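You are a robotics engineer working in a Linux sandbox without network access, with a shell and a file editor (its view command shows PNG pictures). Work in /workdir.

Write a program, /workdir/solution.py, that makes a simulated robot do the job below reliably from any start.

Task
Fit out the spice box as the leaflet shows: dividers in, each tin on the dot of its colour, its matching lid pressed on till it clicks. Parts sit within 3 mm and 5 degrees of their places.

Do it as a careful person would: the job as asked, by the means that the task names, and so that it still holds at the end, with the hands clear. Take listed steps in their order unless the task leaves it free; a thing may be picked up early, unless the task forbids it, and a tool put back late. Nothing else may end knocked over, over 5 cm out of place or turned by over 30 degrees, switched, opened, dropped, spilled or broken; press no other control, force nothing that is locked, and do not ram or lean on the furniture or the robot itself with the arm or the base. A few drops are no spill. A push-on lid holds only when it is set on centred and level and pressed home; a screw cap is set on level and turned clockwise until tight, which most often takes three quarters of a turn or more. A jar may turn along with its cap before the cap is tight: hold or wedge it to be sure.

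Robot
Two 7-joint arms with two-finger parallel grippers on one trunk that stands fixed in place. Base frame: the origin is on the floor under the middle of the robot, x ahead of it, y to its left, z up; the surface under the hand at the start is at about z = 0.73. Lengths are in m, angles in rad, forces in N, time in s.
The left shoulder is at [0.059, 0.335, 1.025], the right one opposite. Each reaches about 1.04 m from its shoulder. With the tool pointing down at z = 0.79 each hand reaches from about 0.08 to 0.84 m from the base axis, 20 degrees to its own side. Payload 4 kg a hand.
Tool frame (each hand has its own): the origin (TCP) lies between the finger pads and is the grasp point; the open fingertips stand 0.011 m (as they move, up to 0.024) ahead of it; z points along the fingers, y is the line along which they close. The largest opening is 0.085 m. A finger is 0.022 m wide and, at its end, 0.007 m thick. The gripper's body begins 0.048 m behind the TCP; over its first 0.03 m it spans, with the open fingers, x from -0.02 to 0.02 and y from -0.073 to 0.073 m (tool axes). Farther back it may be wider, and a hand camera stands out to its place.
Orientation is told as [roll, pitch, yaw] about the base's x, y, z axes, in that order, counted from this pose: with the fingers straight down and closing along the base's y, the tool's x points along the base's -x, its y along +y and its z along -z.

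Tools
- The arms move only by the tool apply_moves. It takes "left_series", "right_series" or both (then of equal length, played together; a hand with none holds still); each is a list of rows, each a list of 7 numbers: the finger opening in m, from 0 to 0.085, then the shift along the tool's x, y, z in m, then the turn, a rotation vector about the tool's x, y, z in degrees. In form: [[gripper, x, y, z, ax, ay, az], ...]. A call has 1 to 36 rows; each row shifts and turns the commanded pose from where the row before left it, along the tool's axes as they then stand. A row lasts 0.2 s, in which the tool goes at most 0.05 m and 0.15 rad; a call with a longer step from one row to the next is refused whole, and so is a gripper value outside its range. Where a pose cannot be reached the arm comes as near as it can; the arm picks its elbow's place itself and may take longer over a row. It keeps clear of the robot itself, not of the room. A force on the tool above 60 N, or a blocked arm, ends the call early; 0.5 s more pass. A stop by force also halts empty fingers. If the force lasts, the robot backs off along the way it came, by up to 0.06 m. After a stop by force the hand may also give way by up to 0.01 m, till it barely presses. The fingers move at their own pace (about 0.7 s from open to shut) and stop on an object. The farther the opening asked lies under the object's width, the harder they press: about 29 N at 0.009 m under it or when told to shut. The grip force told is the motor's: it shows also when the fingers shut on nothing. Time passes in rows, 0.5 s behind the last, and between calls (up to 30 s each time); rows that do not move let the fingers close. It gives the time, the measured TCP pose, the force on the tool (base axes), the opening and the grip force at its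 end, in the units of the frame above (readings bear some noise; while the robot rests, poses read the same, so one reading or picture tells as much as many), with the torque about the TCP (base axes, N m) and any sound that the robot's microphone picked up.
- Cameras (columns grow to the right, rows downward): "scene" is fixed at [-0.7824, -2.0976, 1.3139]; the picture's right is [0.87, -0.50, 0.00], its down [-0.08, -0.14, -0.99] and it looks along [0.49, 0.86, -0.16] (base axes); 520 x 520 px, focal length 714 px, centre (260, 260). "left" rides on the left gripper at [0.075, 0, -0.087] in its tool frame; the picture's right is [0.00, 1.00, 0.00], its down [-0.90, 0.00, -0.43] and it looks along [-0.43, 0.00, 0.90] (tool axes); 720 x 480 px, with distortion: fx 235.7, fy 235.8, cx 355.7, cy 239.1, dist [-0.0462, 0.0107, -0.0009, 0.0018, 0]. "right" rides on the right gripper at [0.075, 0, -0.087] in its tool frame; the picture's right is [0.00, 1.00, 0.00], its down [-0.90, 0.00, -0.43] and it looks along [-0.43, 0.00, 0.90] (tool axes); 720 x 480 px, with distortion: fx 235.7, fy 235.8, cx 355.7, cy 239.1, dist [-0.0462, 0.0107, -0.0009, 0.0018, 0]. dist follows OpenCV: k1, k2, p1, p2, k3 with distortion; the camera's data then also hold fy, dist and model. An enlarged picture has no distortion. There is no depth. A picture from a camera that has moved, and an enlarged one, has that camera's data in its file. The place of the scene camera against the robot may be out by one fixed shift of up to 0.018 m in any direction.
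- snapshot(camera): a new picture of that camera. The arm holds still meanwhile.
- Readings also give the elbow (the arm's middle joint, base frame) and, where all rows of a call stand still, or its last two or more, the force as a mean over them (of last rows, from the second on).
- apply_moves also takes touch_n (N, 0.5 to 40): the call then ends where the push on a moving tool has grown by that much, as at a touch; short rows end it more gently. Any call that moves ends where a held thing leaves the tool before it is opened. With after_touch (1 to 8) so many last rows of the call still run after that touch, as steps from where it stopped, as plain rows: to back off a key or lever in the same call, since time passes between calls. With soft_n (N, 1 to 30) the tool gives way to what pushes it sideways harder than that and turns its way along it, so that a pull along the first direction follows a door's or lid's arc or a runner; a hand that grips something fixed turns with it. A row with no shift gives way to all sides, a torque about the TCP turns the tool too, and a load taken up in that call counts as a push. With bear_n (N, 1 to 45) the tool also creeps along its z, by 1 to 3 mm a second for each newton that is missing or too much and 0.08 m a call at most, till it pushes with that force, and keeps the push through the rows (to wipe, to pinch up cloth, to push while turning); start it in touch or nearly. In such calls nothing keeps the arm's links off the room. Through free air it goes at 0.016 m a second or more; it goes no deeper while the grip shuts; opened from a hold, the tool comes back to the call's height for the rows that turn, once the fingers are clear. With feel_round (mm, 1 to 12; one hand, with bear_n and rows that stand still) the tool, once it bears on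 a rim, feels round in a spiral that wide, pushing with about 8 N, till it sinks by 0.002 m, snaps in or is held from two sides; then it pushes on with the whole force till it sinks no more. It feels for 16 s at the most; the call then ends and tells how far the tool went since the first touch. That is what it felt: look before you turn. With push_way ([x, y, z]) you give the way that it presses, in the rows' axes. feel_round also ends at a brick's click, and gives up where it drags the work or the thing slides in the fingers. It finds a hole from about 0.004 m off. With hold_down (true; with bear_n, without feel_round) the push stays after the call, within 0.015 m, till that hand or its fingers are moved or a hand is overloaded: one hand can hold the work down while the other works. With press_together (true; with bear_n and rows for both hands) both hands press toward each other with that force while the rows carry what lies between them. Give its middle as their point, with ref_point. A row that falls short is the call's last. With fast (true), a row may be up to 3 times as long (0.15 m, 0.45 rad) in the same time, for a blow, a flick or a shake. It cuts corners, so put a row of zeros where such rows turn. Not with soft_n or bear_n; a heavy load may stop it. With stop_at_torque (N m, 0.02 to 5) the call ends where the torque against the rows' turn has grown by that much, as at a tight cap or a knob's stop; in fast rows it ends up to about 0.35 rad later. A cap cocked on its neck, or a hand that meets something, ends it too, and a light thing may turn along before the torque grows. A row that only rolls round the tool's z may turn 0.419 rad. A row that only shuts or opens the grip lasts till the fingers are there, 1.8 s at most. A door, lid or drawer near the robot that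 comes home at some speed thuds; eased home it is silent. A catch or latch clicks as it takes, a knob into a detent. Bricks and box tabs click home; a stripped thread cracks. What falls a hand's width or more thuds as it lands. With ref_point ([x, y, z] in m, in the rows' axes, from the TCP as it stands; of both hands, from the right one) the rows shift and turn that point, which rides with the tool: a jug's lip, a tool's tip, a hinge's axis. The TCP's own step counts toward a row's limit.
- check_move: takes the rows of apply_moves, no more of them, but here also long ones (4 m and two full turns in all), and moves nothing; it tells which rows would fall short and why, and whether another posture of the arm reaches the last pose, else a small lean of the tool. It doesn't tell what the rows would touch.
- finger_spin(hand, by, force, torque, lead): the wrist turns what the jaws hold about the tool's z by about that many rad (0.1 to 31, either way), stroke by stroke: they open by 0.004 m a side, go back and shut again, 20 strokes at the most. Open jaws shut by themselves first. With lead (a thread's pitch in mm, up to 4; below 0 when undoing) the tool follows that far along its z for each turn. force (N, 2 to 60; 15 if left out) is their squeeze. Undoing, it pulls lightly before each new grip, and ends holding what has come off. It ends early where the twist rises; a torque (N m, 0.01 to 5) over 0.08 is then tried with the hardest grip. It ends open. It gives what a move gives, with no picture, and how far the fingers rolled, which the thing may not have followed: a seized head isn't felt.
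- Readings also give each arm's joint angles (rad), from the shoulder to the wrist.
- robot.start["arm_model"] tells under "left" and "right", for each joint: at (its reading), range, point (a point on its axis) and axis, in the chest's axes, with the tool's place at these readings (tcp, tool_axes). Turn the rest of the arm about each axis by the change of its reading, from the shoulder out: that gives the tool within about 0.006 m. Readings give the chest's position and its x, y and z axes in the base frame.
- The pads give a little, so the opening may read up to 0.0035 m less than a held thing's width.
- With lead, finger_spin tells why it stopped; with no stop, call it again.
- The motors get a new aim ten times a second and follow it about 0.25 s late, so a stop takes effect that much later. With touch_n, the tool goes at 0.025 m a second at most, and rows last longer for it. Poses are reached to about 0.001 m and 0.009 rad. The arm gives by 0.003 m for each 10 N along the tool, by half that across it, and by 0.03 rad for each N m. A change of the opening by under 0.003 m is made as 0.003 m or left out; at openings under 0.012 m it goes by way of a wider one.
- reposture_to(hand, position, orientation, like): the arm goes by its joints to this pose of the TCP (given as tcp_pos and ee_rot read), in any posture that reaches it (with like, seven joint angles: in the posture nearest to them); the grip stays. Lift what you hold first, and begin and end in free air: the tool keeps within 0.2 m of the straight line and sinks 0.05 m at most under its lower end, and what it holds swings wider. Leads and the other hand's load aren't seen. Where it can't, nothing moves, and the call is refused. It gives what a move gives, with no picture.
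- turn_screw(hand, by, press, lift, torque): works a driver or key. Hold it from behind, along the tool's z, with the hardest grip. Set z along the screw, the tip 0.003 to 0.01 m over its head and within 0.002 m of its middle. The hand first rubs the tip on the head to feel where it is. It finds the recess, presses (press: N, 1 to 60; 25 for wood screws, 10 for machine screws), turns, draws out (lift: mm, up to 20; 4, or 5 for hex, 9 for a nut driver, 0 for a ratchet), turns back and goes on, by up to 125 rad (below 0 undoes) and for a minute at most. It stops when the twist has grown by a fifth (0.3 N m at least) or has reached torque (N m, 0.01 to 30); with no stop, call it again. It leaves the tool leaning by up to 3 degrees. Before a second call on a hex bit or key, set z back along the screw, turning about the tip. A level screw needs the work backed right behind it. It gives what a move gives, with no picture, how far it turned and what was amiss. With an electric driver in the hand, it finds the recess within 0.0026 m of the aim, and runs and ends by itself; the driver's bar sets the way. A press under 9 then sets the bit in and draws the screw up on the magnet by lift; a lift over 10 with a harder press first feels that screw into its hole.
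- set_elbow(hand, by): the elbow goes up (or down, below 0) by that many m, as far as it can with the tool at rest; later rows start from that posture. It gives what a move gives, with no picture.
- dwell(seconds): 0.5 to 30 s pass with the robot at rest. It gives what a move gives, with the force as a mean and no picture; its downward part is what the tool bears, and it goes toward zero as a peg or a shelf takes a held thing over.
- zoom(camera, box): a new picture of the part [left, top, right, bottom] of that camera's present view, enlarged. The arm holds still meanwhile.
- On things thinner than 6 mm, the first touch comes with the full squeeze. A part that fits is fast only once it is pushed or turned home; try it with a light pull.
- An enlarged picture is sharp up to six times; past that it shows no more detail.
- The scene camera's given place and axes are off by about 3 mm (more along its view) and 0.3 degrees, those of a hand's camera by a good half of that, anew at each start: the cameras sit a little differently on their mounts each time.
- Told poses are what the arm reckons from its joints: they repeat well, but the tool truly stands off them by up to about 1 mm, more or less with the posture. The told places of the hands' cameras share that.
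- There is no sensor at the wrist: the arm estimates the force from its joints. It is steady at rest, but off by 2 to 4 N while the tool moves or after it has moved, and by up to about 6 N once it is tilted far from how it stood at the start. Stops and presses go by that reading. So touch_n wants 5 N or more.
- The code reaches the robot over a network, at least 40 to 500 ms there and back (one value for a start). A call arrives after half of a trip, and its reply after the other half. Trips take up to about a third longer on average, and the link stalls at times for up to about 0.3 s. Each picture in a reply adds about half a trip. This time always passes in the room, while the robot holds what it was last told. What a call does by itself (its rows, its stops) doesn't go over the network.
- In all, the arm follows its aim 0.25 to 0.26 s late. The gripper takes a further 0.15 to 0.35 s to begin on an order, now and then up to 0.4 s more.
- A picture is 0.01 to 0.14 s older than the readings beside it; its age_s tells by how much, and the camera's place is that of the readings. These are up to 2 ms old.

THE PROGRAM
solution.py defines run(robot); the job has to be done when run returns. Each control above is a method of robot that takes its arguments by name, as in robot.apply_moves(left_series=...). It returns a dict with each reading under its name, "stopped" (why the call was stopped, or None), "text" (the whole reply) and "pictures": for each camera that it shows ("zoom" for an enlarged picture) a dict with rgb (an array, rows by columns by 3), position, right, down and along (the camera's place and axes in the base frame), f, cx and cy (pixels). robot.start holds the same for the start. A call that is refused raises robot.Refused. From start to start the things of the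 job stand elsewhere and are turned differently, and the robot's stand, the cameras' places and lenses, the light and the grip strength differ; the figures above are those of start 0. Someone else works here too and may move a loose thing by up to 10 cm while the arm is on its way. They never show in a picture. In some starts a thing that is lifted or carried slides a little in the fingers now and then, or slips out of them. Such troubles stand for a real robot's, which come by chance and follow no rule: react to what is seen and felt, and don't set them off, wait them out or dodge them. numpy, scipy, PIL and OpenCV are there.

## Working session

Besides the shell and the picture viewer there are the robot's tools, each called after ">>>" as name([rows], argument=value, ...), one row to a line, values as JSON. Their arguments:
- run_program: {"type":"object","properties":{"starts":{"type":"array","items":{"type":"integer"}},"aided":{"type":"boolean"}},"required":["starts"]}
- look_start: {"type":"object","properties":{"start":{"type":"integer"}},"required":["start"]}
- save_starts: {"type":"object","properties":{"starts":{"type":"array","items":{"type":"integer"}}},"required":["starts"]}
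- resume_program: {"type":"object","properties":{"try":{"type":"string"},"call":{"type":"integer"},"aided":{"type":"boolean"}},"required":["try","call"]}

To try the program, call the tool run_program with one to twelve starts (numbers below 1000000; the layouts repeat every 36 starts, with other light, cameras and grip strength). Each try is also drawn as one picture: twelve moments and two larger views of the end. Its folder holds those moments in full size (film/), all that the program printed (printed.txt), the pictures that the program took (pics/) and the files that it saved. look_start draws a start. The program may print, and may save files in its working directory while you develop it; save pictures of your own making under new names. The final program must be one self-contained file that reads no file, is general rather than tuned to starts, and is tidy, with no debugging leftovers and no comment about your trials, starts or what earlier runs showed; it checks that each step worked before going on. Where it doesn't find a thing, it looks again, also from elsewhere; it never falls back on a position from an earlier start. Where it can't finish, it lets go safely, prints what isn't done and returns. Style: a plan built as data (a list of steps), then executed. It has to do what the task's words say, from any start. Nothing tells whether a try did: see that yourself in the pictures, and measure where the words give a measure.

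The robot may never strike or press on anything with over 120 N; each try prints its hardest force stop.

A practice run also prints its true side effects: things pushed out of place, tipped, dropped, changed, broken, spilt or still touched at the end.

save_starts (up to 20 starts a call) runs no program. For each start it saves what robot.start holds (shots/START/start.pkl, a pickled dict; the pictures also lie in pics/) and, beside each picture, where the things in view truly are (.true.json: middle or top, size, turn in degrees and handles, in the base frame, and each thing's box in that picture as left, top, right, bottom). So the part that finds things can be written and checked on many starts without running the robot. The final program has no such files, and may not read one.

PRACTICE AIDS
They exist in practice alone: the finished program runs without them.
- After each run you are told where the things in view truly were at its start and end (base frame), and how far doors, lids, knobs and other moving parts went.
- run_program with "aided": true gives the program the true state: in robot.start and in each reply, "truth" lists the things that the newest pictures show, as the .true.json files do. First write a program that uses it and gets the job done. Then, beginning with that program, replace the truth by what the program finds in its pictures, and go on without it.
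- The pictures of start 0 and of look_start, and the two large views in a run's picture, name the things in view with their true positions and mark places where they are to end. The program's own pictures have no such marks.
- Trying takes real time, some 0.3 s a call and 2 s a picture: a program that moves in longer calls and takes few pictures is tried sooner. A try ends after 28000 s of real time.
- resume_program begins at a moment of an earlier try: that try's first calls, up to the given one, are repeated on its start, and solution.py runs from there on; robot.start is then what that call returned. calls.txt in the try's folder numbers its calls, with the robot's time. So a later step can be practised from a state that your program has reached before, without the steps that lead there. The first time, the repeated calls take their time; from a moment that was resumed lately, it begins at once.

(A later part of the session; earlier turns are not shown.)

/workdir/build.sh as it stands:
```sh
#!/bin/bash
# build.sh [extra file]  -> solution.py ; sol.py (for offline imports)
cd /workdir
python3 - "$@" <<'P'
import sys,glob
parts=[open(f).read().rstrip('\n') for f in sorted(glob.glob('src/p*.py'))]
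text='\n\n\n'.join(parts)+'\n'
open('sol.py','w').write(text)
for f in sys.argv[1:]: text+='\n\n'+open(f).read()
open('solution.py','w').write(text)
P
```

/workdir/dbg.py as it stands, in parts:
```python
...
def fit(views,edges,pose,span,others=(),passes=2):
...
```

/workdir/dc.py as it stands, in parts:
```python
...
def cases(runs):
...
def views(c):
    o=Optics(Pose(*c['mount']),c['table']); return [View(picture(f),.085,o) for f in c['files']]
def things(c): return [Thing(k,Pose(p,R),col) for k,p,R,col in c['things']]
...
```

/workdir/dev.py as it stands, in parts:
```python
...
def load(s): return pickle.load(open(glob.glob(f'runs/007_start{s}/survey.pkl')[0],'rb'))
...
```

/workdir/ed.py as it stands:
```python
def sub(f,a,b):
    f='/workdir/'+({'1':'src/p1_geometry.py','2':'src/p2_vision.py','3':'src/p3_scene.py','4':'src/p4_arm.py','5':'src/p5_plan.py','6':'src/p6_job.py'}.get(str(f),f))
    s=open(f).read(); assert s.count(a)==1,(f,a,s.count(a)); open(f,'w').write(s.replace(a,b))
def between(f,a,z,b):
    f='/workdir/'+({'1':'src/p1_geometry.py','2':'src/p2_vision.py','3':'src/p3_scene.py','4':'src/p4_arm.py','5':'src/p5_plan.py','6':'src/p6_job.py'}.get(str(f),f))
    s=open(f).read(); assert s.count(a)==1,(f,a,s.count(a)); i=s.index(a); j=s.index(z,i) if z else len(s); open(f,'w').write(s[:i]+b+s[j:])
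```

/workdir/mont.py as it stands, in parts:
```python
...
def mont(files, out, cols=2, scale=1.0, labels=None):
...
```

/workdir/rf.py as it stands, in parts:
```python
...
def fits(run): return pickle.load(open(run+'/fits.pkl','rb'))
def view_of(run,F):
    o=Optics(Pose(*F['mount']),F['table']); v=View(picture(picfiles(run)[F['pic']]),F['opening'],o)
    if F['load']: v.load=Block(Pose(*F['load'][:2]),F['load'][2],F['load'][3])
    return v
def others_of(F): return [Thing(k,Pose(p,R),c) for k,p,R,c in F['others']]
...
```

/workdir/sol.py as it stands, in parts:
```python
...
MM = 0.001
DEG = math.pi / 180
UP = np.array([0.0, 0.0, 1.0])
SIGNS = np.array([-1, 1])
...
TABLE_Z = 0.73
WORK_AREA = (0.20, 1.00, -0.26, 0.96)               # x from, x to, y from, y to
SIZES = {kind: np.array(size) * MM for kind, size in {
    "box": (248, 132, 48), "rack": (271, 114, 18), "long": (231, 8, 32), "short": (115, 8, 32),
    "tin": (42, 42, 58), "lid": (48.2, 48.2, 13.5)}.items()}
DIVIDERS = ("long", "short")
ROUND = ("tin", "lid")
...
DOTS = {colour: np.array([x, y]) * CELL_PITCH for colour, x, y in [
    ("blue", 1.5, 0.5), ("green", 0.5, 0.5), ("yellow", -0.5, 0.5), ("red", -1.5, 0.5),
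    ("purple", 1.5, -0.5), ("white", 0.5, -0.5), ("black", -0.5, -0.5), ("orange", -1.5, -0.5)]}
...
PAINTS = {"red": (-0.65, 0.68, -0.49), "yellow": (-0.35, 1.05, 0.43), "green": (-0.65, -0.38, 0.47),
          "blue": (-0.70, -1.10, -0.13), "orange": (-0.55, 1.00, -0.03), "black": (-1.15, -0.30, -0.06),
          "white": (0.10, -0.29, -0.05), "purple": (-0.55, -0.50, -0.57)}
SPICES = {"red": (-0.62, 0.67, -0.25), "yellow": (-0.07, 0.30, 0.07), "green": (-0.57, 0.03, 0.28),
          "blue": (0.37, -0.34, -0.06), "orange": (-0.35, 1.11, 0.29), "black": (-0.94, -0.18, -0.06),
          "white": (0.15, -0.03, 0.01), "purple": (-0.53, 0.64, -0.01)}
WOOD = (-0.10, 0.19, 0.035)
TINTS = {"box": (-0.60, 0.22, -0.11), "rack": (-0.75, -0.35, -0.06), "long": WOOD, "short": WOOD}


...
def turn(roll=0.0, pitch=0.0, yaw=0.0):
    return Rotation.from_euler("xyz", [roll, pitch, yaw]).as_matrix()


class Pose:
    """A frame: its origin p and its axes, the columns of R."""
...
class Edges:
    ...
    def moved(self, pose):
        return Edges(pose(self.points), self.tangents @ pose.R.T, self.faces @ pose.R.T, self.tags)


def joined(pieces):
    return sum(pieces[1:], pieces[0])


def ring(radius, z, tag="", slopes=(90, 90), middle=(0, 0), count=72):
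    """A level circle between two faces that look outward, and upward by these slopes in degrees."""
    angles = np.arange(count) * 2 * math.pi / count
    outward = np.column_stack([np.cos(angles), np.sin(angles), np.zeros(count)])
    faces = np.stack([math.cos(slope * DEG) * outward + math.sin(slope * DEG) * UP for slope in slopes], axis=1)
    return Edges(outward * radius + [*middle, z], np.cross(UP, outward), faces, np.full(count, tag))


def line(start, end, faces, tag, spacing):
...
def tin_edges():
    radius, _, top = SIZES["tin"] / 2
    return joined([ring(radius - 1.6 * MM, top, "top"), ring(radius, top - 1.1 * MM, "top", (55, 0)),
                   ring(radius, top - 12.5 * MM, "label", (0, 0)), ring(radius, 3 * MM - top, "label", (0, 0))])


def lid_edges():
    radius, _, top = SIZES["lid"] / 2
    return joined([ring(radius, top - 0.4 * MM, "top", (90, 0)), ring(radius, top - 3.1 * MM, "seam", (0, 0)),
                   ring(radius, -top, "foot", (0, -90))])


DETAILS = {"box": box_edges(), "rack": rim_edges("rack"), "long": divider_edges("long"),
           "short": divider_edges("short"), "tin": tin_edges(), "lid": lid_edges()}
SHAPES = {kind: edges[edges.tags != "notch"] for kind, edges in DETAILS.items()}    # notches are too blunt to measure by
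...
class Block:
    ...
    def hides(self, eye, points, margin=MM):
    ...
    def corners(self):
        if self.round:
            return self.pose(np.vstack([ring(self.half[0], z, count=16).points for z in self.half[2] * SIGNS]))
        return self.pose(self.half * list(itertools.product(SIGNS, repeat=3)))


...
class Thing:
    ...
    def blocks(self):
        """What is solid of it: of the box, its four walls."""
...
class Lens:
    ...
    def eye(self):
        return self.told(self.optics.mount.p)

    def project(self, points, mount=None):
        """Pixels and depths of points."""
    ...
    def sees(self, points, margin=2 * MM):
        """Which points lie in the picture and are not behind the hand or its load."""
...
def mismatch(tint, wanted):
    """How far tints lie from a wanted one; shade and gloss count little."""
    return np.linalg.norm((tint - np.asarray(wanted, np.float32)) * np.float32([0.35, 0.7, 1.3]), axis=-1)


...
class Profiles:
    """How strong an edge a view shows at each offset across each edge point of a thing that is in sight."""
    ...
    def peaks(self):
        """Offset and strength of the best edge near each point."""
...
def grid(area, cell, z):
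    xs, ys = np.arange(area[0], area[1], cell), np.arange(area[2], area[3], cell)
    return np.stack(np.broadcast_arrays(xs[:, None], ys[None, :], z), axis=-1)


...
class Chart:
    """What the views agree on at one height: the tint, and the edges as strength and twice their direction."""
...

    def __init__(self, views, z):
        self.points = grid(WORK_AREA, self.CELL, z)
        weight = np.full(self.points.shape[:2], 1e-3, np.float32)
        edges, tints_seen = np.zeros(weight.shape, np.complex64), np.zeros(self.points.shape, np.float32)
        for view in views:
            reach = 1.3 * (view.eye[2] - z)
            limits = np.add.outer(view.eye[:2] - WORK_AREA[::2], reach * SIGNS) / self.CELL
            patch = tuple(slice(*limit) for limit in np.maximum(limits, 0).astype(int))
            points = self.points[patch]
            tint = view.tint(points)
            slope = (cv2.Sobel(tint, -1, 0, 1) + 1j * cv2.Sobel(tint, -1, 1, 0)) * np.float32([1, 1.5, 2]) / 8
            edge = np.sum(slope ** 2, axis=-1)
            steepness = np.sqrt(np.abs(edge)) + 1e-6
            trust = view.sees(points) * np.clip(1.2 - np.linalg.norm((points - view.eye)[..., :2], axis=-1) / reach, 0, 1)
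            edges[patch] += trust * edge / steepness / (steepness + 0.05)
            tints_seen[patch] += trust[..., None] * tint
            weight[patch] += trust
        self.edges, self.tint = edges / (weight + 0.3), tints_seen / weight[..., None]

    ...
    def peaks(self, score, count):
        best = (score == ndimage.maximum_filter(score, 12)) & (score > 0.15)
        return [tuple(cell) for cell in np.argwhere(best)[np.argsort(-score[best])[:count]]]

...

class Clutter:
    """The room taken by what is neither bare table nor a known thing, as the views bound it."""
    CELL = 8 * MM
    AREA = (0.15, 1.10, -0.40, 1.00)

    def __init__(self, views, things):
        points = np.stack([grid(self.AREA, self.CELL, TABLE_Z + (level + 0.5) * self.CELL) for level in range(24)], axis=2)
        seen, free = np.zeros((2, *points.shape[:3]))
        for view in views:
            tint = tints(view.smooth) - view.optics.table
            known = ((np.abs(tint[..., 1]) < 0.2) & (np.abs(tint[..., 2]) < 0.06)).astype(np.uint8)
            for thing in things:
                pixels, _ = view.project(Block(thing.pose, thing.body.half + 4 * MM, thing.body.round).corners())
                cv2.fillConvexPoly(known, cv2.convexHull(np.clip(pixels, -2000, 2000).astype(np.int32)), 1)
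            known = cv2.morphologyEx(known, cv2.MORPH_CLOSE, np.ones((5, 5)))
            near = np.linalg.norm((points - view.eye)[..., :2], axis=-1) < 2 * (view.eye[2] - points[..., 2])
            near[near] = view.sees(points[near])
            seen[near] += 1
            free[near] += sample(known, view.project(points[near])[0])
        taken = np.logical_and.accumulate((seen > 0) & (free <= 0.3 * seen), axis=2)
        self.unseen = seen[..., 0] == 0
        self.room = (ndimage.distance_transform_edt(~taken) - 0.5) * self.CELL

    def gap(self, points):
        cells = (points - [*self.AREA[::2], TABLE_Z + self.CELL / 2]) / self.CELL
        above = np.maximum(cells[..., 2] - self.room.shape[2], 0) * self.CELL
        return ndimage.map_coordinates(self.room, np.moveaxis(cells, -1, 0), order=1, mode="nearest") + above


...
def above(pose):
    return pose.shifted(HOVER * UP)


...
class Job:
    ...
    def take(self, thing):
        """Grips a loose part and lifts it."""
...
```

View /workdir/view/a.png

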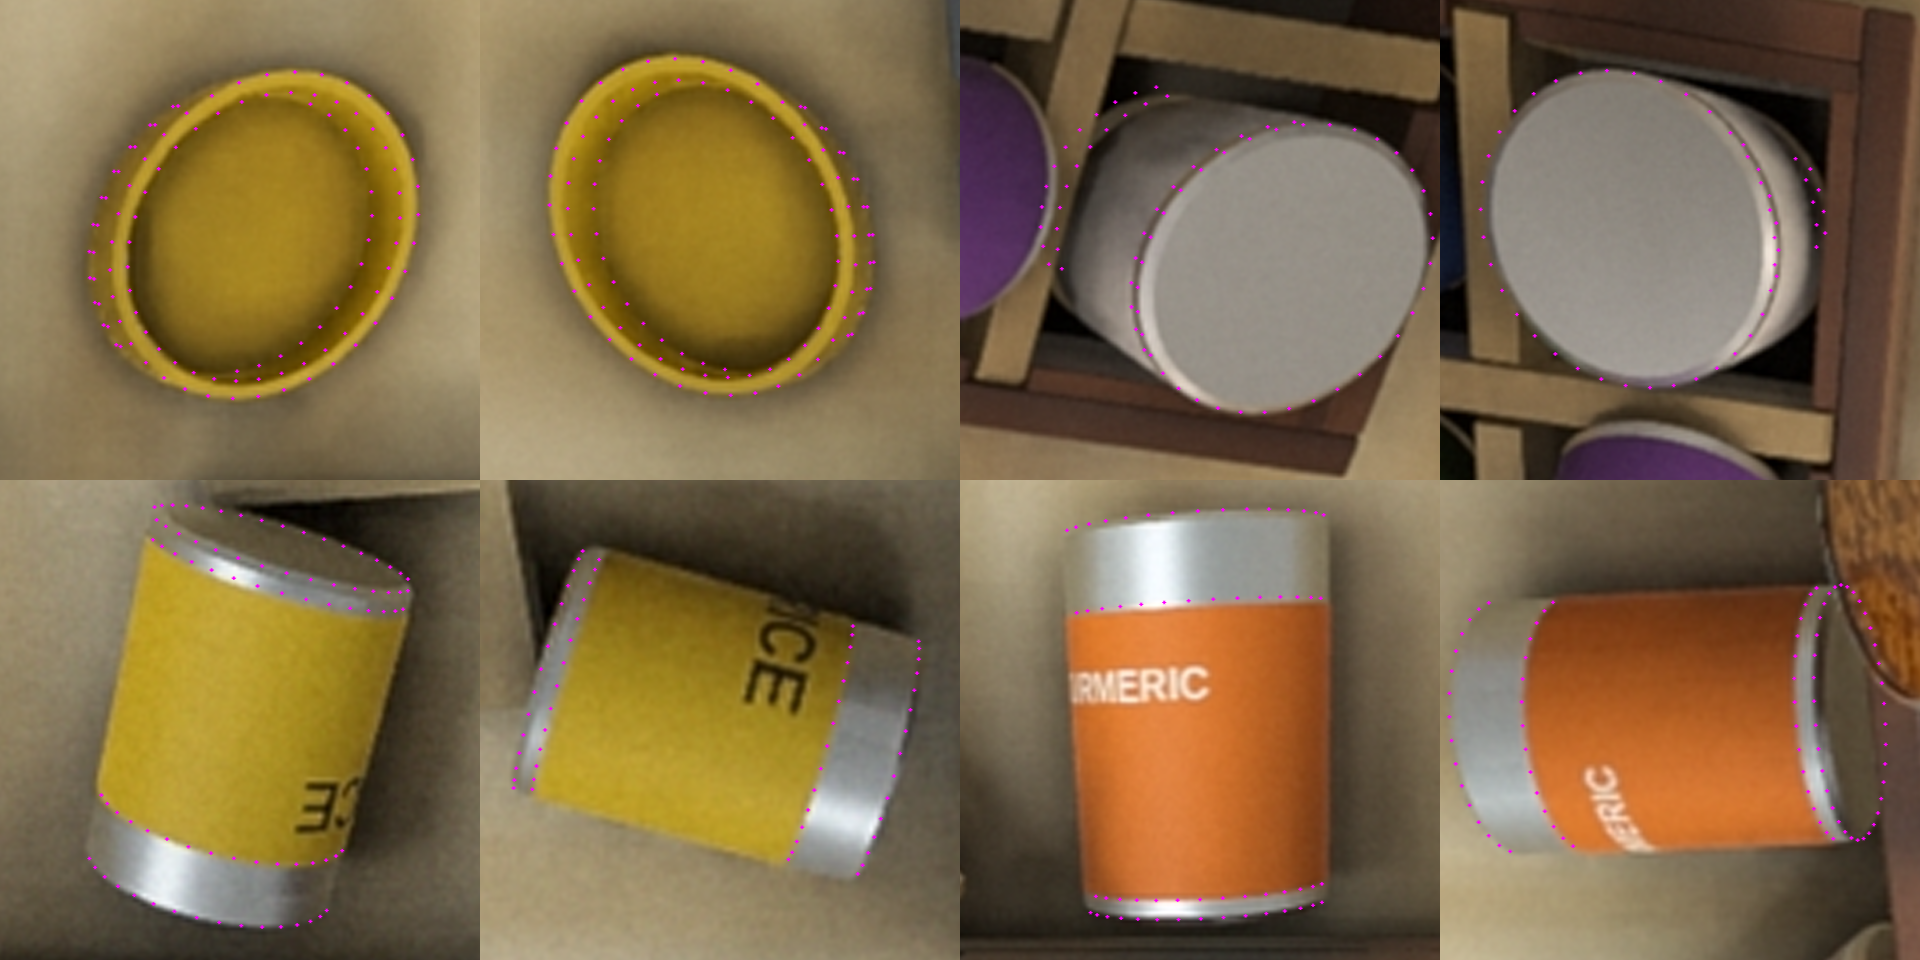

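```bash
cd /workdir && cp -r src src_v2 && python3 - <<'E'
from ed import *
sub(1,'''ring(radius, top - 12.5 * MM, "label", (0, 0)), ring(radius, 3 * MM - top, "label", (0, 0))])''',
'''ring(radius, top - 12.5 * MM, "label", (0, 0)), ring(radius, 3 * MM - top, "label", (0, 0)),
                   ring(radius - 1.2 * MM, -top, "foot", (-55, -90))])''')
sub(1,'''ring(radius, -top, "foot", (0, -90))])


DETAILS''','''ring(radius, -top, "foot", (0, -90)), ring(radius - 2.9 * MM, -top, "inside", (-90, -90))])


def patches(kind):
    """The faces of a part, each as points with their normals, and the tint that each colour of part has there."""
    x, y, z = SIZES[kind] / 2
    if kind in DIVIDERS:
        sides = [((0.9 * x, 0.5 * z * way, 0), (0, way, 0)) for way in SIGNS]
        lines = [line((-0.9 * x, a * y, b * z), (0.9 * x, a * y, b * z), [normal] * 2, "", x / 4)
                 for a, b, normal in [(0, way, way * UP) for way in SIGNS]
                 + [(way, level, (0, way, 0)) for way in SIGNS for level in (-0.6, 0.6)]]
        return [(joined(lines), {"": WOOD})]
    top, foot = (joined([ring(x * share, way * z, "", (90 * way,) * 2, count=8) for share in (0.3, 0.6)]) for way in (1, -1))
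    if kind == "lid":
        return [(top + foot + ring(x, 0, "", (0, 0), count=16), PAINTS)]
    label = joined([ring(x, level * MM, "", (0, 0), count=16) for level in (-21, -5, 11)])
    return [(label, PAINTS), (top, SPICES), (foot, dict.fromkeys(DOTS, METAL))]


PATCHES = {kind: patches(kind) for kind in DIVIDERS + ROUND}
DETAILS''')
sub(1,'''        sides = [((0.9 * x, 0.5 * z * way, 0), (0, way, 0)) for way in SIGNS]
''','')
sub(1,'WOOD = (-0.10, 0.19, 0.035)\n','WOOD = (-0.10, 0.19, 0.035)\nMETAL = (-0.20, -0.22, -0.04)\n')
sub(3,'''    def __init__(self, views, z):
        self.points = grid(WORK_AREA, self.CELL, z)''','''    def __init__(self, views, z, area=WORK_AREA):
        self.points = grid(area, self.CELL, z)''')
sub(3,'''view.eye[:2] - WORK_AREA[::2], reach * SIGNS) / self.CELL
            patch = tuple(slice(*limit) for limit in np.maximum(limits, 0).astype(int))
            points = self.points[patch]
''','''view.eye[:2] - area[::2], reach * SIGNS) / self.CELL
            patch = tuple(slice(*limit) for limit in np.maximum(limits, 0).astype(int))
            points = self.points[patch]
            if not points.size:
                continue
''')
sub(3,'''class Clutter:''','''def turned_over(kind, pose):
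    """This pose, and the other ones in which a part fills the same room but is another way up."""
    return [pose, pose @ Pose(R=turn(math.pi))]


def merit(views, thing, fitted, others):
    """How well the edges of a fit, and the tints between them, bear out that this part lies there."""
    hits = fitted.hits()
    off_tint, seen = 0.0, 0
    for patch, wanted in PATCHES[thing.kind]:
        patch = patch.moved(fitted.pose)
        for view in views:
            rays = view.eye - patch.points
            shown = (np.sum(patch.faces[:, 0] * rays, 1) > 0.3 * np.linalg.norm(rays, axis=1)) & view.sees(patch.points)
            for block in (block for other in others for block in other.blocks() if block.gap(fitted.pose.p) < 0.2):
                shown &= ~block.hides(view.eye, patch.points)
            off_tint += np.minimum(mismatch(view.tint(patch.points), wanted[thing.colour]), 0.6)[shown].sum()
            seen += shown.sum()
    return hits.sum() / (len(hits) + 15 * len(views)), (off_tint + 0.6) / (seen + 1), hits.sum() / len(views), len(hits) / len(views)


class Stack:
    """Charts of an area, one over the other, in which a part can be sought however it lies."""
    CELLS = np.array([Chart.CELL, Chart.CELL, 4 * MM])

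    def __init__(self, views, area, others):
        self.corner = np.array([area[0], area[2], TABLE_Z - self.CELLS[2]])
        layers = []
        for level in range(32):
            chart = Chart(views, self.corner[2] + level * self.CELLS[2], area)
            gap = np.full(chart.edges.shape, chart.points[0, 0, 2] - TABLE_Z)
            for block in (block for thing in others for block in thing.blocks()):
                low, high = self.index(block.corners()).min(0) - 2, self.index(block.corners()).max(0) + 3
                patch = tuple(map(slice, np.maximum(low[:2], 0), np.maximum(high[:2], 0)))
                gap[patch] = np.minimum(gap[patch], block.gap(chart.points[patch]))
            layers.append((chart.edges * (gap > 2.5 * MM), chart.tint, gap < -2 * MM))
        self.edges, self.tint, self.solid = (np.stack(layer, axis=2) for layer in zip(*layers))
        self.random = np.random.default_rng(0)

    def index(self, points):
        return np.rint((points - self.corner) / self.CELLS).astype(int)

    def read(self, layer, points, places, axes):
        """The layer at these points of a part, for each of its many poses."""
        cells = self.index(np.einsum("hij,nj->hni", axes, points, optimize=True) + places[:, None])
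        return layer.take(np.ravel_multi_index(np.moveaxis(cells, -1, 0), layer.shape, mode="clip"))

    @staticmethod
    def headings(edges, axes):
        """The level part of each edge's direction as a complex number, or zero if it can't be seen from above."""
        upward = np.einsum("hk,nfk->hnf", axes[:, 2], edges.faces, optimize=True).max(-1) > 0.3
        return upward * (axes[:, 0] @ edges.tangents.T + 1j * axes[:, 1] @ edges.tangents.T)

    def guesses(self, edges, odds, tipping, count):
        """Poses that each lay one edge point of a part along a strong edge."""
        random = self.random
        cells = np.unravel_index(np.searchsorted(odds, random.uniform(0, odds[-1], count)), self.edges.shape)
        angles = random.normal(0, (35 * DEG, tipping, 0), (count, 3)) * random.uniform(0, 1, (count, 1)) ** 2
        angles[:, 0] += random.integers(4, size=count) * math.pi / 2
        axes = Rotation.from_euler("xyz", angles).as_matrix()
        headings = self.headings(edges, axes)
        chosen = np.argmax(np.abs(headings) * random.uniform(0, 1, headings.shape), axis=1)
        yaws = np.angle(-self.edges[cells]) / 2 - np.angle(headings[np.arange(count), chosen])
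        axes = Rotation.from_rotvec(np.outer(yaws + math.pi * random.integers(2, size=count), UP)).as_matrix() @ axes
        return np.column_stack(cells) * self.CELLS + self.corner - np.einsum("hij,hj->hi", axes, edges.points[chosen]), axes

    def likely_poses(self, kind, colour, count):
        """Many guesses are rated; the best one of each neighbourhood is improved by small random changes."""
        edges = SHAPES[kind][::len(SHAPES[kind].tags) // 70]
        patch, wanted = PATCHES[kind][0]
        off_tint = np.minimum(mismatch(self.tint, wanted[colour]), 0.5)
        odds = np.abs(self.edges) ** 4 * np.exp(-10 * ndimage.minimum_filter(off_tint, (5, 5, 3)))
        odds = np.cumsum(odds, dtype=float)

        def rate(places, axes):
            ways = self.headings(edges, axes) ** 2
            match = -np.sum((self.read(self.edges, edges.points, places, axes) * ways.conj()).real, axis=1)
            upward = axes[:, 2] @ patch.faces[:, 0].T > -0.05
            tint = np.sum(self.read(off_tint, patch.points, places, axes) * upward, axis=1) / (upward.sum(1) + 0.01)
            return match / (np.abs(ways).sum(1) + 4) - tint - 2 * self.read(self.solid, edges.points, places, axes).mean(1)

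        def best_apart(places, axes, count):
            scores = np.concatenate([rate(places[first:first + 5000], axes[first:first + 5000])
                                     for first in range(0, len(places), 5000)])
            order = np.argsort(-scores)
            niches = np.column_stack([places // 0.015, np.abs(axes[:, 2, 2]) // 0.35])[order]
            kept = order[np.sort(np.unique(niches, axis=0, return_index=True)[1])[:count]]
            return places[kept], axes[kept]

        tipping = 0 if kind in ROUND else 3 * MM / SIZES[kind][0] * 15
        batches = [best_apart(*self.guesses(edges, odds, tipping, 20000), 25) for _ in range(12)]
        places, axes = map(np.concatenate, zip(*batches))
        levers = np.maximum(np.linalg.norm(SIZES[kind] * (1 - np.eye(3)), axis=1) / 2, 0.02)
        for spread, kept in zip(np.array([5, 4, 3, 2, 1.5, 1]) * MM, (150, 100, 60, 40, 30, count)):
            steps = self.random.normal(0, spread, (120, len(places), 6)) * (self.random.uniform(size=(120, len(places), 6)) < 0.5)
            steps[0] = 0
            steps[..., 0] *= 4 if kind in DIVIDERS else 1
            places = (places + np.einsum("hij,mhj->mhi", axes, steps[..., :3])).reshape(-1, 3)
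            turns = Rotation.from_rotvec((steps[..., 3:] / levers).reshape(-1, 3)).as_matrix()
            places, axes = best_apart(places, np.tile(axes, (120, 1, 1)) @ turns, kept)
        self.scores = rate(places, axes)
        return [Pose(place, axis) for place, axis in zip(places, axes)]


def free_span(kind, shift):
    levers = np.linalg.norm(SIZES[kind] * (1 - np.eye(3)), axis=1) / 2
    return np.r_[np.full(3, shift), shift / levers * [1, 1, kind not in ROUND]]


class Clutter:''')
E
./build.sh dbg.py; cat > t25.py <<'E'
from dc import *
import time,multiprocessing as mp
C=[c for c in cases(sorted(glob.glob('runs/025_*'))) if c['kind']!='survey' and (len(sys.argv)<2 or c['name'] in sys.argv[1:] or c['kind'] in sys.argv[1:])]
def one(c):
    t0=time.time(); V=views(c); O=things(c); t=c['true']
    mid=c['spot'] if not t else .5*(c['spot']+t['centre']); h=.16
    S=Stack(V,(mid[0]-h,mid[0]+h,mid[1]-h,mid[1]+h),O); t1=time.time()
    P=S.likely_poses(c['kind'],c['colour'],8); t2=time.time()
    th=Thing(c['kind'],Pose(),c['colour']); R=[]
    for k,p in enumerate(P):
        for q in turned_over(c['kind'],p):
            f=fit(V,DETAILS[c['kind']],q,free_span(c['kind'],4*MM),O,3); m=merit(V,th,f,O); R.append((m[0]-m[1],k,m,f.pose))
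    R.sort(key=lambda r:-r[0]); b=R[0]
    other=next((r for r in R if np.linalg.norm(r[3].p-b[3].p)>.008),None)
    flip=next((r for r in R if np.linalg.norm(r[3].p-b[3].p)<.008 and r[3].R[:,2]@b[3].R[:,2]<0),None)
    s=f"{c['name']} {c['colour'][:3]}{c['kind']:5} k{b[1]} c{S.scores[b[1]]:.2f} m{b[0]:.2f} ({b[2][0]:.2f},{b[2][1]:.2f},n{b[2][3]:.0f}) flip {flip and round(flip[0],2)} next {other and round(other[0],2)} tilt {b[3].tilt/DEG:.0f}"
    if t: s+=f"/{t['tilt']} err {np.linalg.norm(b[3].p-t['centre'])*1000:.1f}"
    p=b[3].p; v=next((v for v in V if v.sees(p)),V[0]); u,d=v.project(p); sc=(.13 if c['kind']=='long' else .07)/d*v.data['f']/110
    M=np.array([[1/sc,0,110-u[0]/sc],[0,1/sc,110-u[1]/sc]]); im=cv2.warpAffine(v.data['rgb'][...,::-1],M,(220,220),flags=cv2.INTER_AREA)
    for q in Profiles(v,DETAILS[c['kind']],b[3],MM).pixels[::2]@M[:,:2].T+M[:,2]: cv2.circle(im,(int(q[0]*16),int(q[1]*16)),16,(255,0,255) if b[3].tilt<1.57 else (255,255,0),-1,cv2.LINE_AA,4)
    return s+f' t{t1-t0:.0f},{t2-t1:.0f},{time.time()-t2:.0f}',im,(b[3].p,b[3].R,b[0])
with mp.Pool(2) as p: R=p.map(one,C,1)
for r in R: print(r[0])
mont([r[1] for r in R],'view/a.png',9,1.0,[c['name'] for c in C]); pickle.dump({c['name']:r[2] for c,r in zip(C,R)},open('found25.pkl','wb'))
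E
time python3 t25.py
```

```text
10.0 redtin   k0 c0.30 m0.45 (0.64,0.19,n115) flip 0.03 next 0.1 tilt 91/90 err 0.7 t1,4,1
10.1 purtin   k3 c0.33 m0.53 (0.68,0.15,n142) flip 0.2 next 0.21 tilt 45/48 err 2.8 t1,4,2
10.2 whitin   k0 c0.41 m0.53 (0.70,0.17,n84) flip 0.35 next 0.21 tilt 178/180 err 1.2 t1,4,3
10.3 blatin   k2 c0.21 m0.32 (0.88,0.56,n154) flip 0.22 next 0.03 tilt 0/180 err 208.5 t1,4,2
10.4 oratin   k5 c0.06 m0.28 (0.87,0.59,n182) flip 0.22 next 0.12 tilt 47/90 err 155.4 t1,3,2
10.5 purlid   k3 c0.47 m0.62 (0.75,0.13,n129) flip 0.37 next None tilt 28 t1,4,2
10.6 whilid   k3 c0.52 m0.69 (0.78,0.09,n85) flip 0.35 next 0.46 tilt 1 t2,4,2
10.7 blalid   k6 c0.34 m0.63 (0.75,0.12,n112) flip 0.4 next -0.01 tilt 2 t2,6,2
12.0 yellid   k2 c0.49 m0.60 (0.76,0.17,n106) flip 0.59 next None tilt 2/180 err 1.5 t1,4,1
12.1 redlid   k4 c0.18 m0.41 (0.65,0.24,n132) flip 0.32 next 0.24 tilt 90/90 err 0.3 t1,3,1
12.2 purlid   k6 c0.26 m0.66 (0.79,0.13,n88) flip 0.28 next 0.22 tilt 3 t1,4,2
12.3 whilid   k1 c0.53 m0.75 (0.84,0.08,n191) flip 0.74 next None tilt 174 t2,7,3
12.4 blalid   k5 c0.34 m0.30 (0.55,0.24,n139) flip 0.27 next 0.16 tilt 175 t1,6,2
12.5 oralid   k1 c0.15 m0.54 (0.71,0.17,n102) flip 0.48 next 0.35 tilt 178 t1,4,2
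23.0 long  k4 c0.36 m0.00 (0.33,0.33,n52) flip -0.03 next -0.05 tilt 177/50 err 282.4 t1,4,1
23.1 short k3 c0.39 m0.63 (0.72,0.09,n107) flip 0.5 next 0.41 tilt 90/90 err 1.8 t1,4,2
23.2 short k7 c0.39 m0.67 (0.77,0.10,n85) flip 0.59 next 0.62 tilt 90/90 err 2.5 t1,4,1
23.3 short k2 c0.46 m0.72 (0.80,0.08,n78) flip 0.57 next 0.64 tilt 89/90 err 2.3 t1,4,1
23.4 blutin   k0 c0.36 m0.60 (0.80,0.20,n143) flip 0.15 next 0.21 tilt 91/90 err 2.4 t1,4,2
23.5 gretin   k5 c0.36 m0.62 (0.76,0.14,n124) flip 0.2 next None tilt 91/90 err 3.1 t1,3,1
23.6 yeltin   k7 c0.32 m0.66 (0.80,0.14,n157) flip 0.16 next 0.29 tilt 72/72 err 2.4 t1,4,1
23.7 purlid   k4 c0.41 m0.59 (0.77,0.18,n96) flip 0.5 next None tilt 2 t1,4,1
23.8 whilid   k6 c0.33 m0.64 (0.76,0.12,n116) flip 0.32 next 0.29 tilt 1 t1,4,2
23.9 blalid   k1 c0.53 m0.51 (0.60,0.09,n108) flip 0.48 next 0.36 tilt 18 t1,4,2
27.0 long  k1 c0.47 m0.60 (0.76,0.16,n189) flip 0.53 next 0.46 tilt 9/8 err 0.9 t1,4,2
27.1 short k7 c0.45 m0.74 (0.80,0.05,n68) flip 0.6 next 0.56 tilt 2/90 err 60.8 t1,4,1
27.2 short k3 c0.47 m0.69 (0.76,0.07,n97) flip 0.53 next 0.64 tilt 5/5 err 1.0 t1,4,1
27.3 blutin   k1 c0.31 m0.50 (0.72,0.22,n156) flip 0.14 next 0.06 tilt 90/90 err 1.5 t1,4,1
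27.4 gretin   k0 c0.43 m0.64 (0.80,0.16,n128) flip 0.13 next 0.25 tilt 89/90 err 1.5 t1,5,2
27.5 yeltin   k0 c0.42 m0.59 (0.76,0.17,n139) flip 0.12 next 0.3 tilt 89/90 err 1.2 t1,3,1
27.6 purlid   k2 c0.45 m0.50 (0.75,0.25,n123) flip 0.34 next None tilt 2 t1,3,1
27.7 whilid   k5 c0.34 m0.59 (0.74,0.15,n171) flip 0.57 next 0.17 tilt 145 t1,4,1
27.8 blalid   k0 c0.50 m0.66 (0.73,0.08,n90) flip 0.4 next 0.24 tilt 18 t1,3,1
27.9 oralid   k0 c0.48 m0.57 (0.76,0.19,n107) flip 0.28 next None tilt 1 t1,4,1
28.0 long  k4 c0.41 m0.62 (0.79,0.17,n198) flip 0.46 next 0.37 tilt 1/0 err 1.1 t1,4,1
28.1 short k1 c0.51 m0.62 (0.74,0.12,n119) flip 0.51 next 0.43 tilt 82/83 err 1.2 t1,4,1
28.2 short k6 c0.39 m0.64 (0.76,0.11,n112) flip 0.59 next 0.49 tilt 82/22 err 69.5 t1,4,1
28.3 blutin   k0 c0.37 m0.59 (0.79,0.20,n125) flip 0.19 next 0.15 tilt 90/90 err 1.2 t1,3,1
28.4 gretin   k2 c0.41 m0.69 (0.82,0.13,n146) flip 0.1 next 0.25 tilt 92/90 err 1.0 t1,3,1
28.5 yeltin   k2 c0.42 m0.63 (0.78,0.15,n130) flip 0.17 next 0.13 tilt 91/90 err 1.0 t1,3,1
28.6 purlid   k2 c0.37 m0.65 (0.82,0.17,n116) flip 0.51 next None tilt 1 t1,4,1
28.7 whilid   k2 c0.43 m0.61 (0.76,0.15,n125) flip 0.35 next 0.11 tilt 22 t1,4,1
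28.8 blalid   k1 c0.52 m0.52 (0.60,0.09,n100) flip 0.44 next 0.18 tilt 28 t1,3,1
28.9 oralid   k7 c0.37 m0.59 (0.73,0.13,n105) flip 0.35 next None tilt 28 t1,3,1
t9.0 redtin   k5 c0.20 m0.59 (0.81,0.22,n182) flip 0.2 next None tilt 1/0 err 1.1 t1,4,2
t9.1 purtin   k3 c0.31 m0.67 (0.82,0.15,n86) flip 0.12 next 0.29 tilt 53/55 err 1.5 t1,3,2
t9.2 whitin   k0 c0.45 m0.18 (0.37,0.18,n94) flip 0.07 next 0.18 tilt 103/90 err 266.2 t1,4,2
t9.3 oratin   k1 c0.35 m0.67 (0.83,0.16,n117) flip 0.17 next 0.33 tilt 91/90 err 0.6 t1,3,1
t9.4 purlid   k2 c0.38 m0.52 (0.75,0.23,n110) flip 0.22 next None tilt 2 t1,3,1
t9.5 whilid   k2 c0.40 m0.65 (0.76,0.11,n95) flip 0.64 next 0.37 tilt 2 t1,3,1
t9.6 oralid   k6 c0.23 m0.36 (0.62,0.26,n69) flip 0.33 next 0.17 tilt 90 t1,3,1
real	2m46.568s
user	4m45.961s
sys	0m3.194s
```

View /workdir/view/a.png

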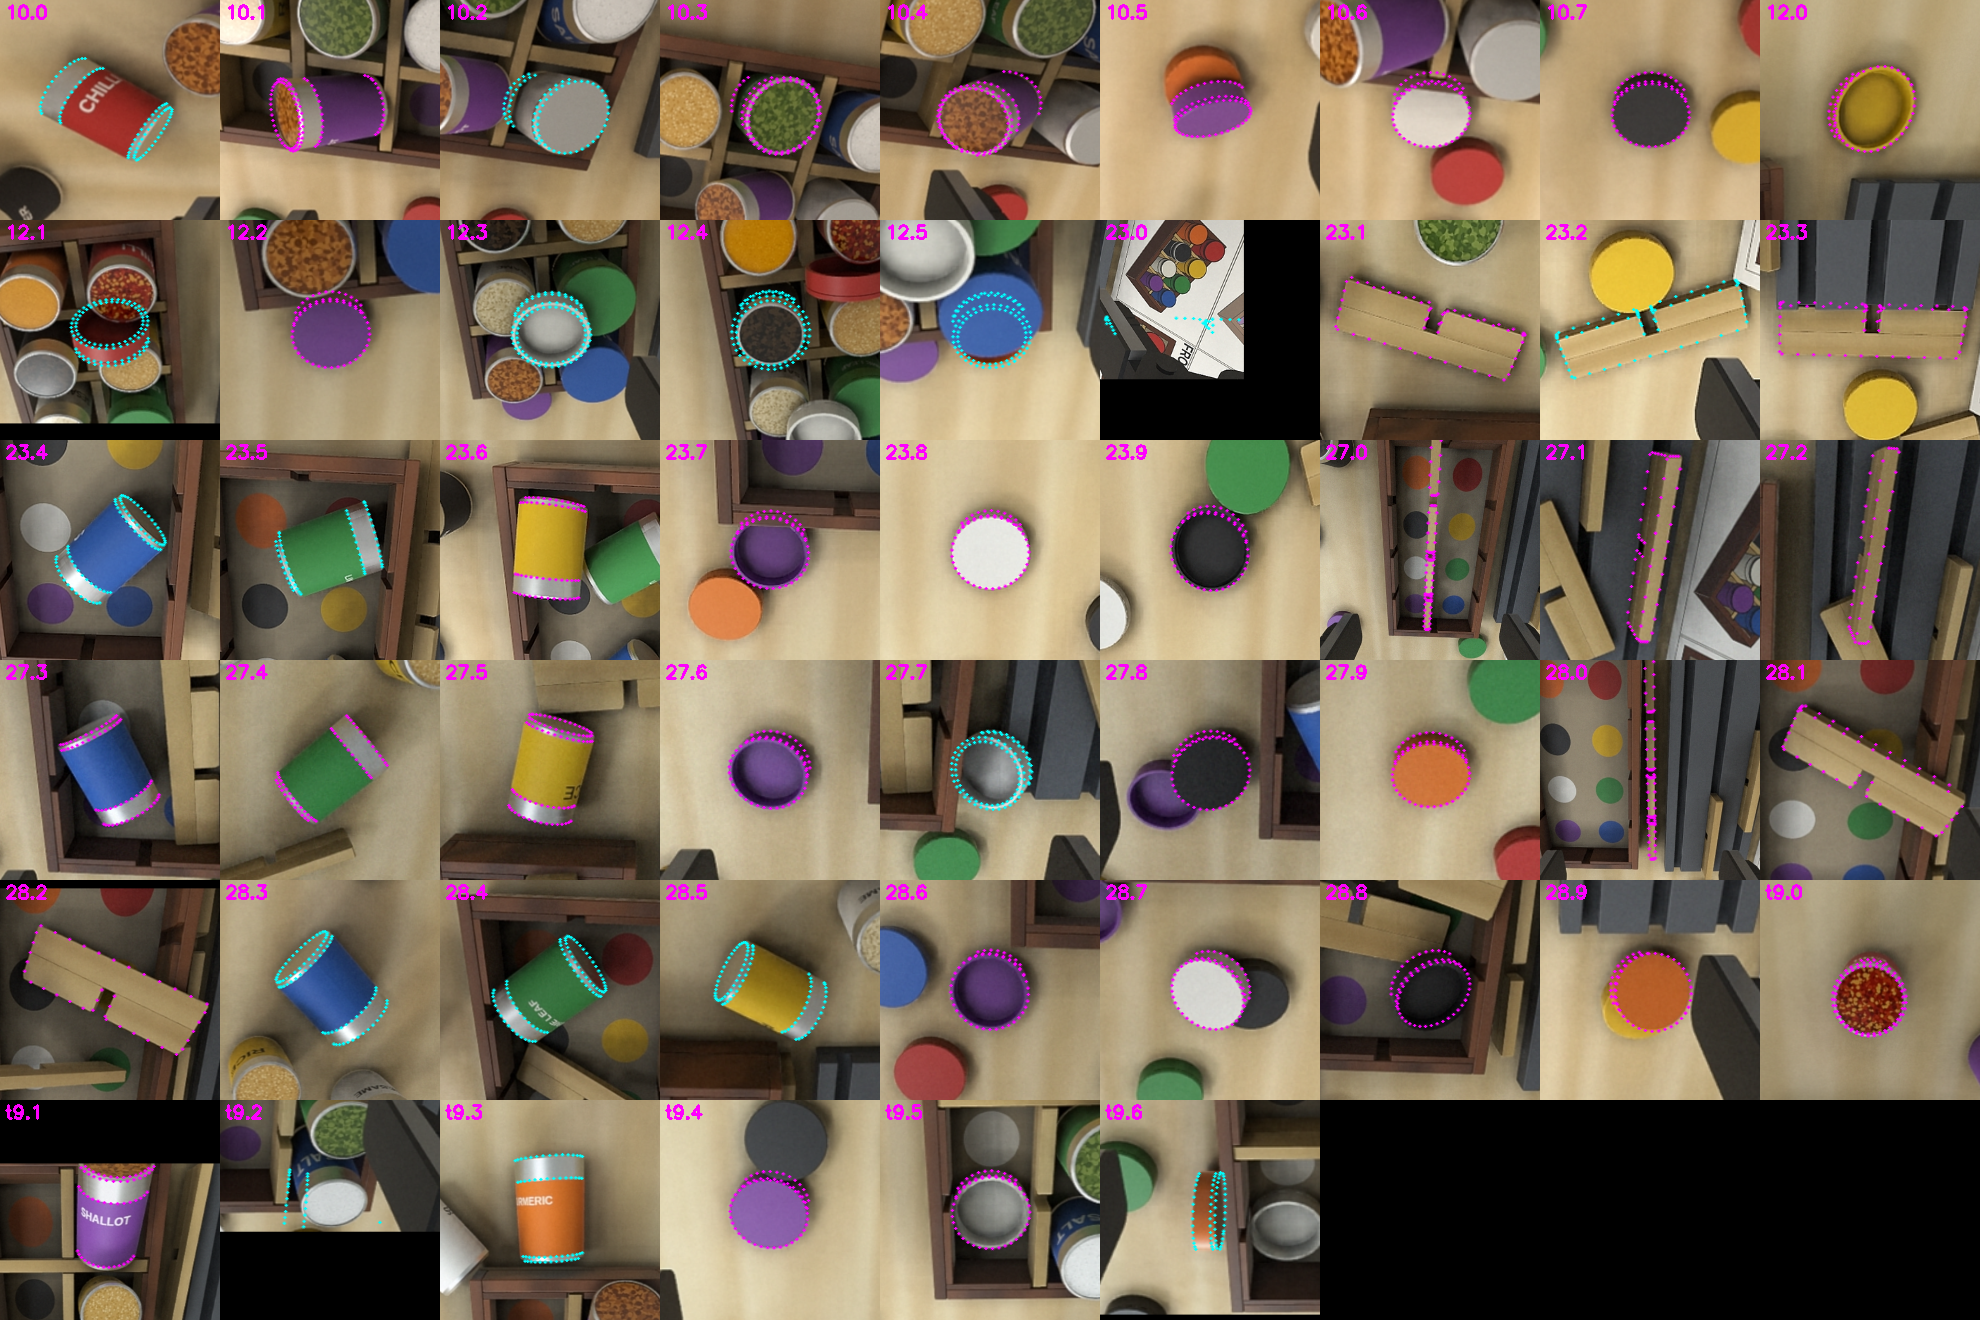

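```bash
cd /workdir && cat > t26.py <<'E'
from dc import *
F25=pickle.load(open('found25.pkl','rb'))
def cues(V,pose,O):
    up=pose if pose.R[2,2]<0 else pose@Pose(R=turn(math.pi))
    bl=[b for t in O for b in t.blocks() if b.gap(pose.p)<.15]; out=[]
    E=SHAPES['lid'][SHAPES['lid'].tags=='inside']
    for v in V:
        pr=Profiles(v,E,up,1.4*MM,bl)
        if len(pr.pixels)<15: continue
        o,s=pr.peaks()
        P=up(pr.edges.points*[22.7/21.2,22.7/21.2,1]); Q=up(pr.edges.points*[18.5/21.2,18.5/21.2,1])
        out.append((pr.hits().mean(),np.median(s),np.median(v.tint(P)[:,0]-v.tint(Q)[:,0])))
    return np.array(out)
for c in cases(sorted(glob.glob('runs/025_*'))):
    if c['kind']=='lid':
        p,R,m=F25[c['name']]; q=cues(views(c),Pose(p,R),things(c)); print(c['name'],c['colour'],*q.T)
A=[]
for run in ['runs/024_start5','runs/024_start11','runs/025_start12']:
    for F in fits(run):
        if F['kind']=='lid' and F['who']=='locate':
            q=cues([view_of(run,F)],Pose(*F['out']),others_of(F))
            if len(q): A.append(q[0])
print(len(A),np.percentile(A,[0,50,95,100],axis=0))
E
python3 t26.py
```

```text
10.5 purple [0.06 0.   0.  ] [0.71 0.   0.  ] [0.07 0.02 0.01]
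10.6 white [0.   0.   0.01] [0. 0. 0.] [-0.07 -0.04 -0.04]
10.7 black [0. 0. 0. 0.] [0. 0. 0. 0.] [0.1  0.04 0.04 0.12]
12.0 yellow [0.94 0.81 0.58] [0.84 0.84 0.76] [0.56 0.53 0.24]
12.1 red [0.18 0.85] [0.   0.91] [0.62 0.84]
12.2 purple [0. 0. 0.] [0. 0. 0.] [ 0.01 -0.02 -0.02]
12.3 white [0.96 0.92 0.78] [0.8  0.79 0.81] [0.47 0.45 0.43]
12.4 black [1.   0.62 1.  ] [0.89 0.87 0.88] [-0.18 -0.71 -0.28]
12.5 orange [0.9  0.87 0.83] [0.86 0.87 0.82] [0.8  1.1  0.57]
23.7 purple [0.56 0.84 0.54] [0.86 0.82 0.79] [0.85 0.28 0.37]
23.8 white [0. 0. 0. 0.] [0. 0. 0. 0.] [-0.02 -0.02 -0.03 -0.03]
23.9 black [0.22 0.25 0.15 0.22] [0.   0.05 0.   0.  ] [0.44 0.35 0.39 0.49]
27.6 purple [0.46 0.36 0.43] [0.61 0.86 0.68] [0.56 0.32 0.33]
27.7 white [1.   0.83 0.8 ] [0.8  0.8  0.79] [0.39 0.23 0.36]
27.8 black [0.04 0.   0.06] [0. 0. 0.] [0.04 0.06 0.05]
27.9 orange [0.   0.   0.01] [0. 0. 0.] [ 0.02 -0.    0.02]
28.6 purple [0.43 0.73 0.64] [0.7  0.66 0.72] [0.52 0.25 0.32]
28.7 white [0. 0. 0.] [0. 0. 0.] [-0.05 -0.04 -0.02]
28.8 black [0.43 0.23 0.46] [0.4  0.29 0.45] [0.14 0.03 0.14]
28.9 orange [0. 0. 0.] [0. 0. 0.] [0.03 0.01 0.02]
t9.4 purple [0. 0. 0.] [0. 0. 0.] [-0.01 -0.   -0.01]
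t9.5 white [0.83 0.86 0.79] [0.72 0.74 0.73] [0.25 0.24 0.19]
t9.6 orange
100 [[ 0.    0.   -0.05]
 [ 0.    0.07 -0.01]
 [ 0.07  0.14  0.  ]
 [ 0.26  0.2   0.01]]
```

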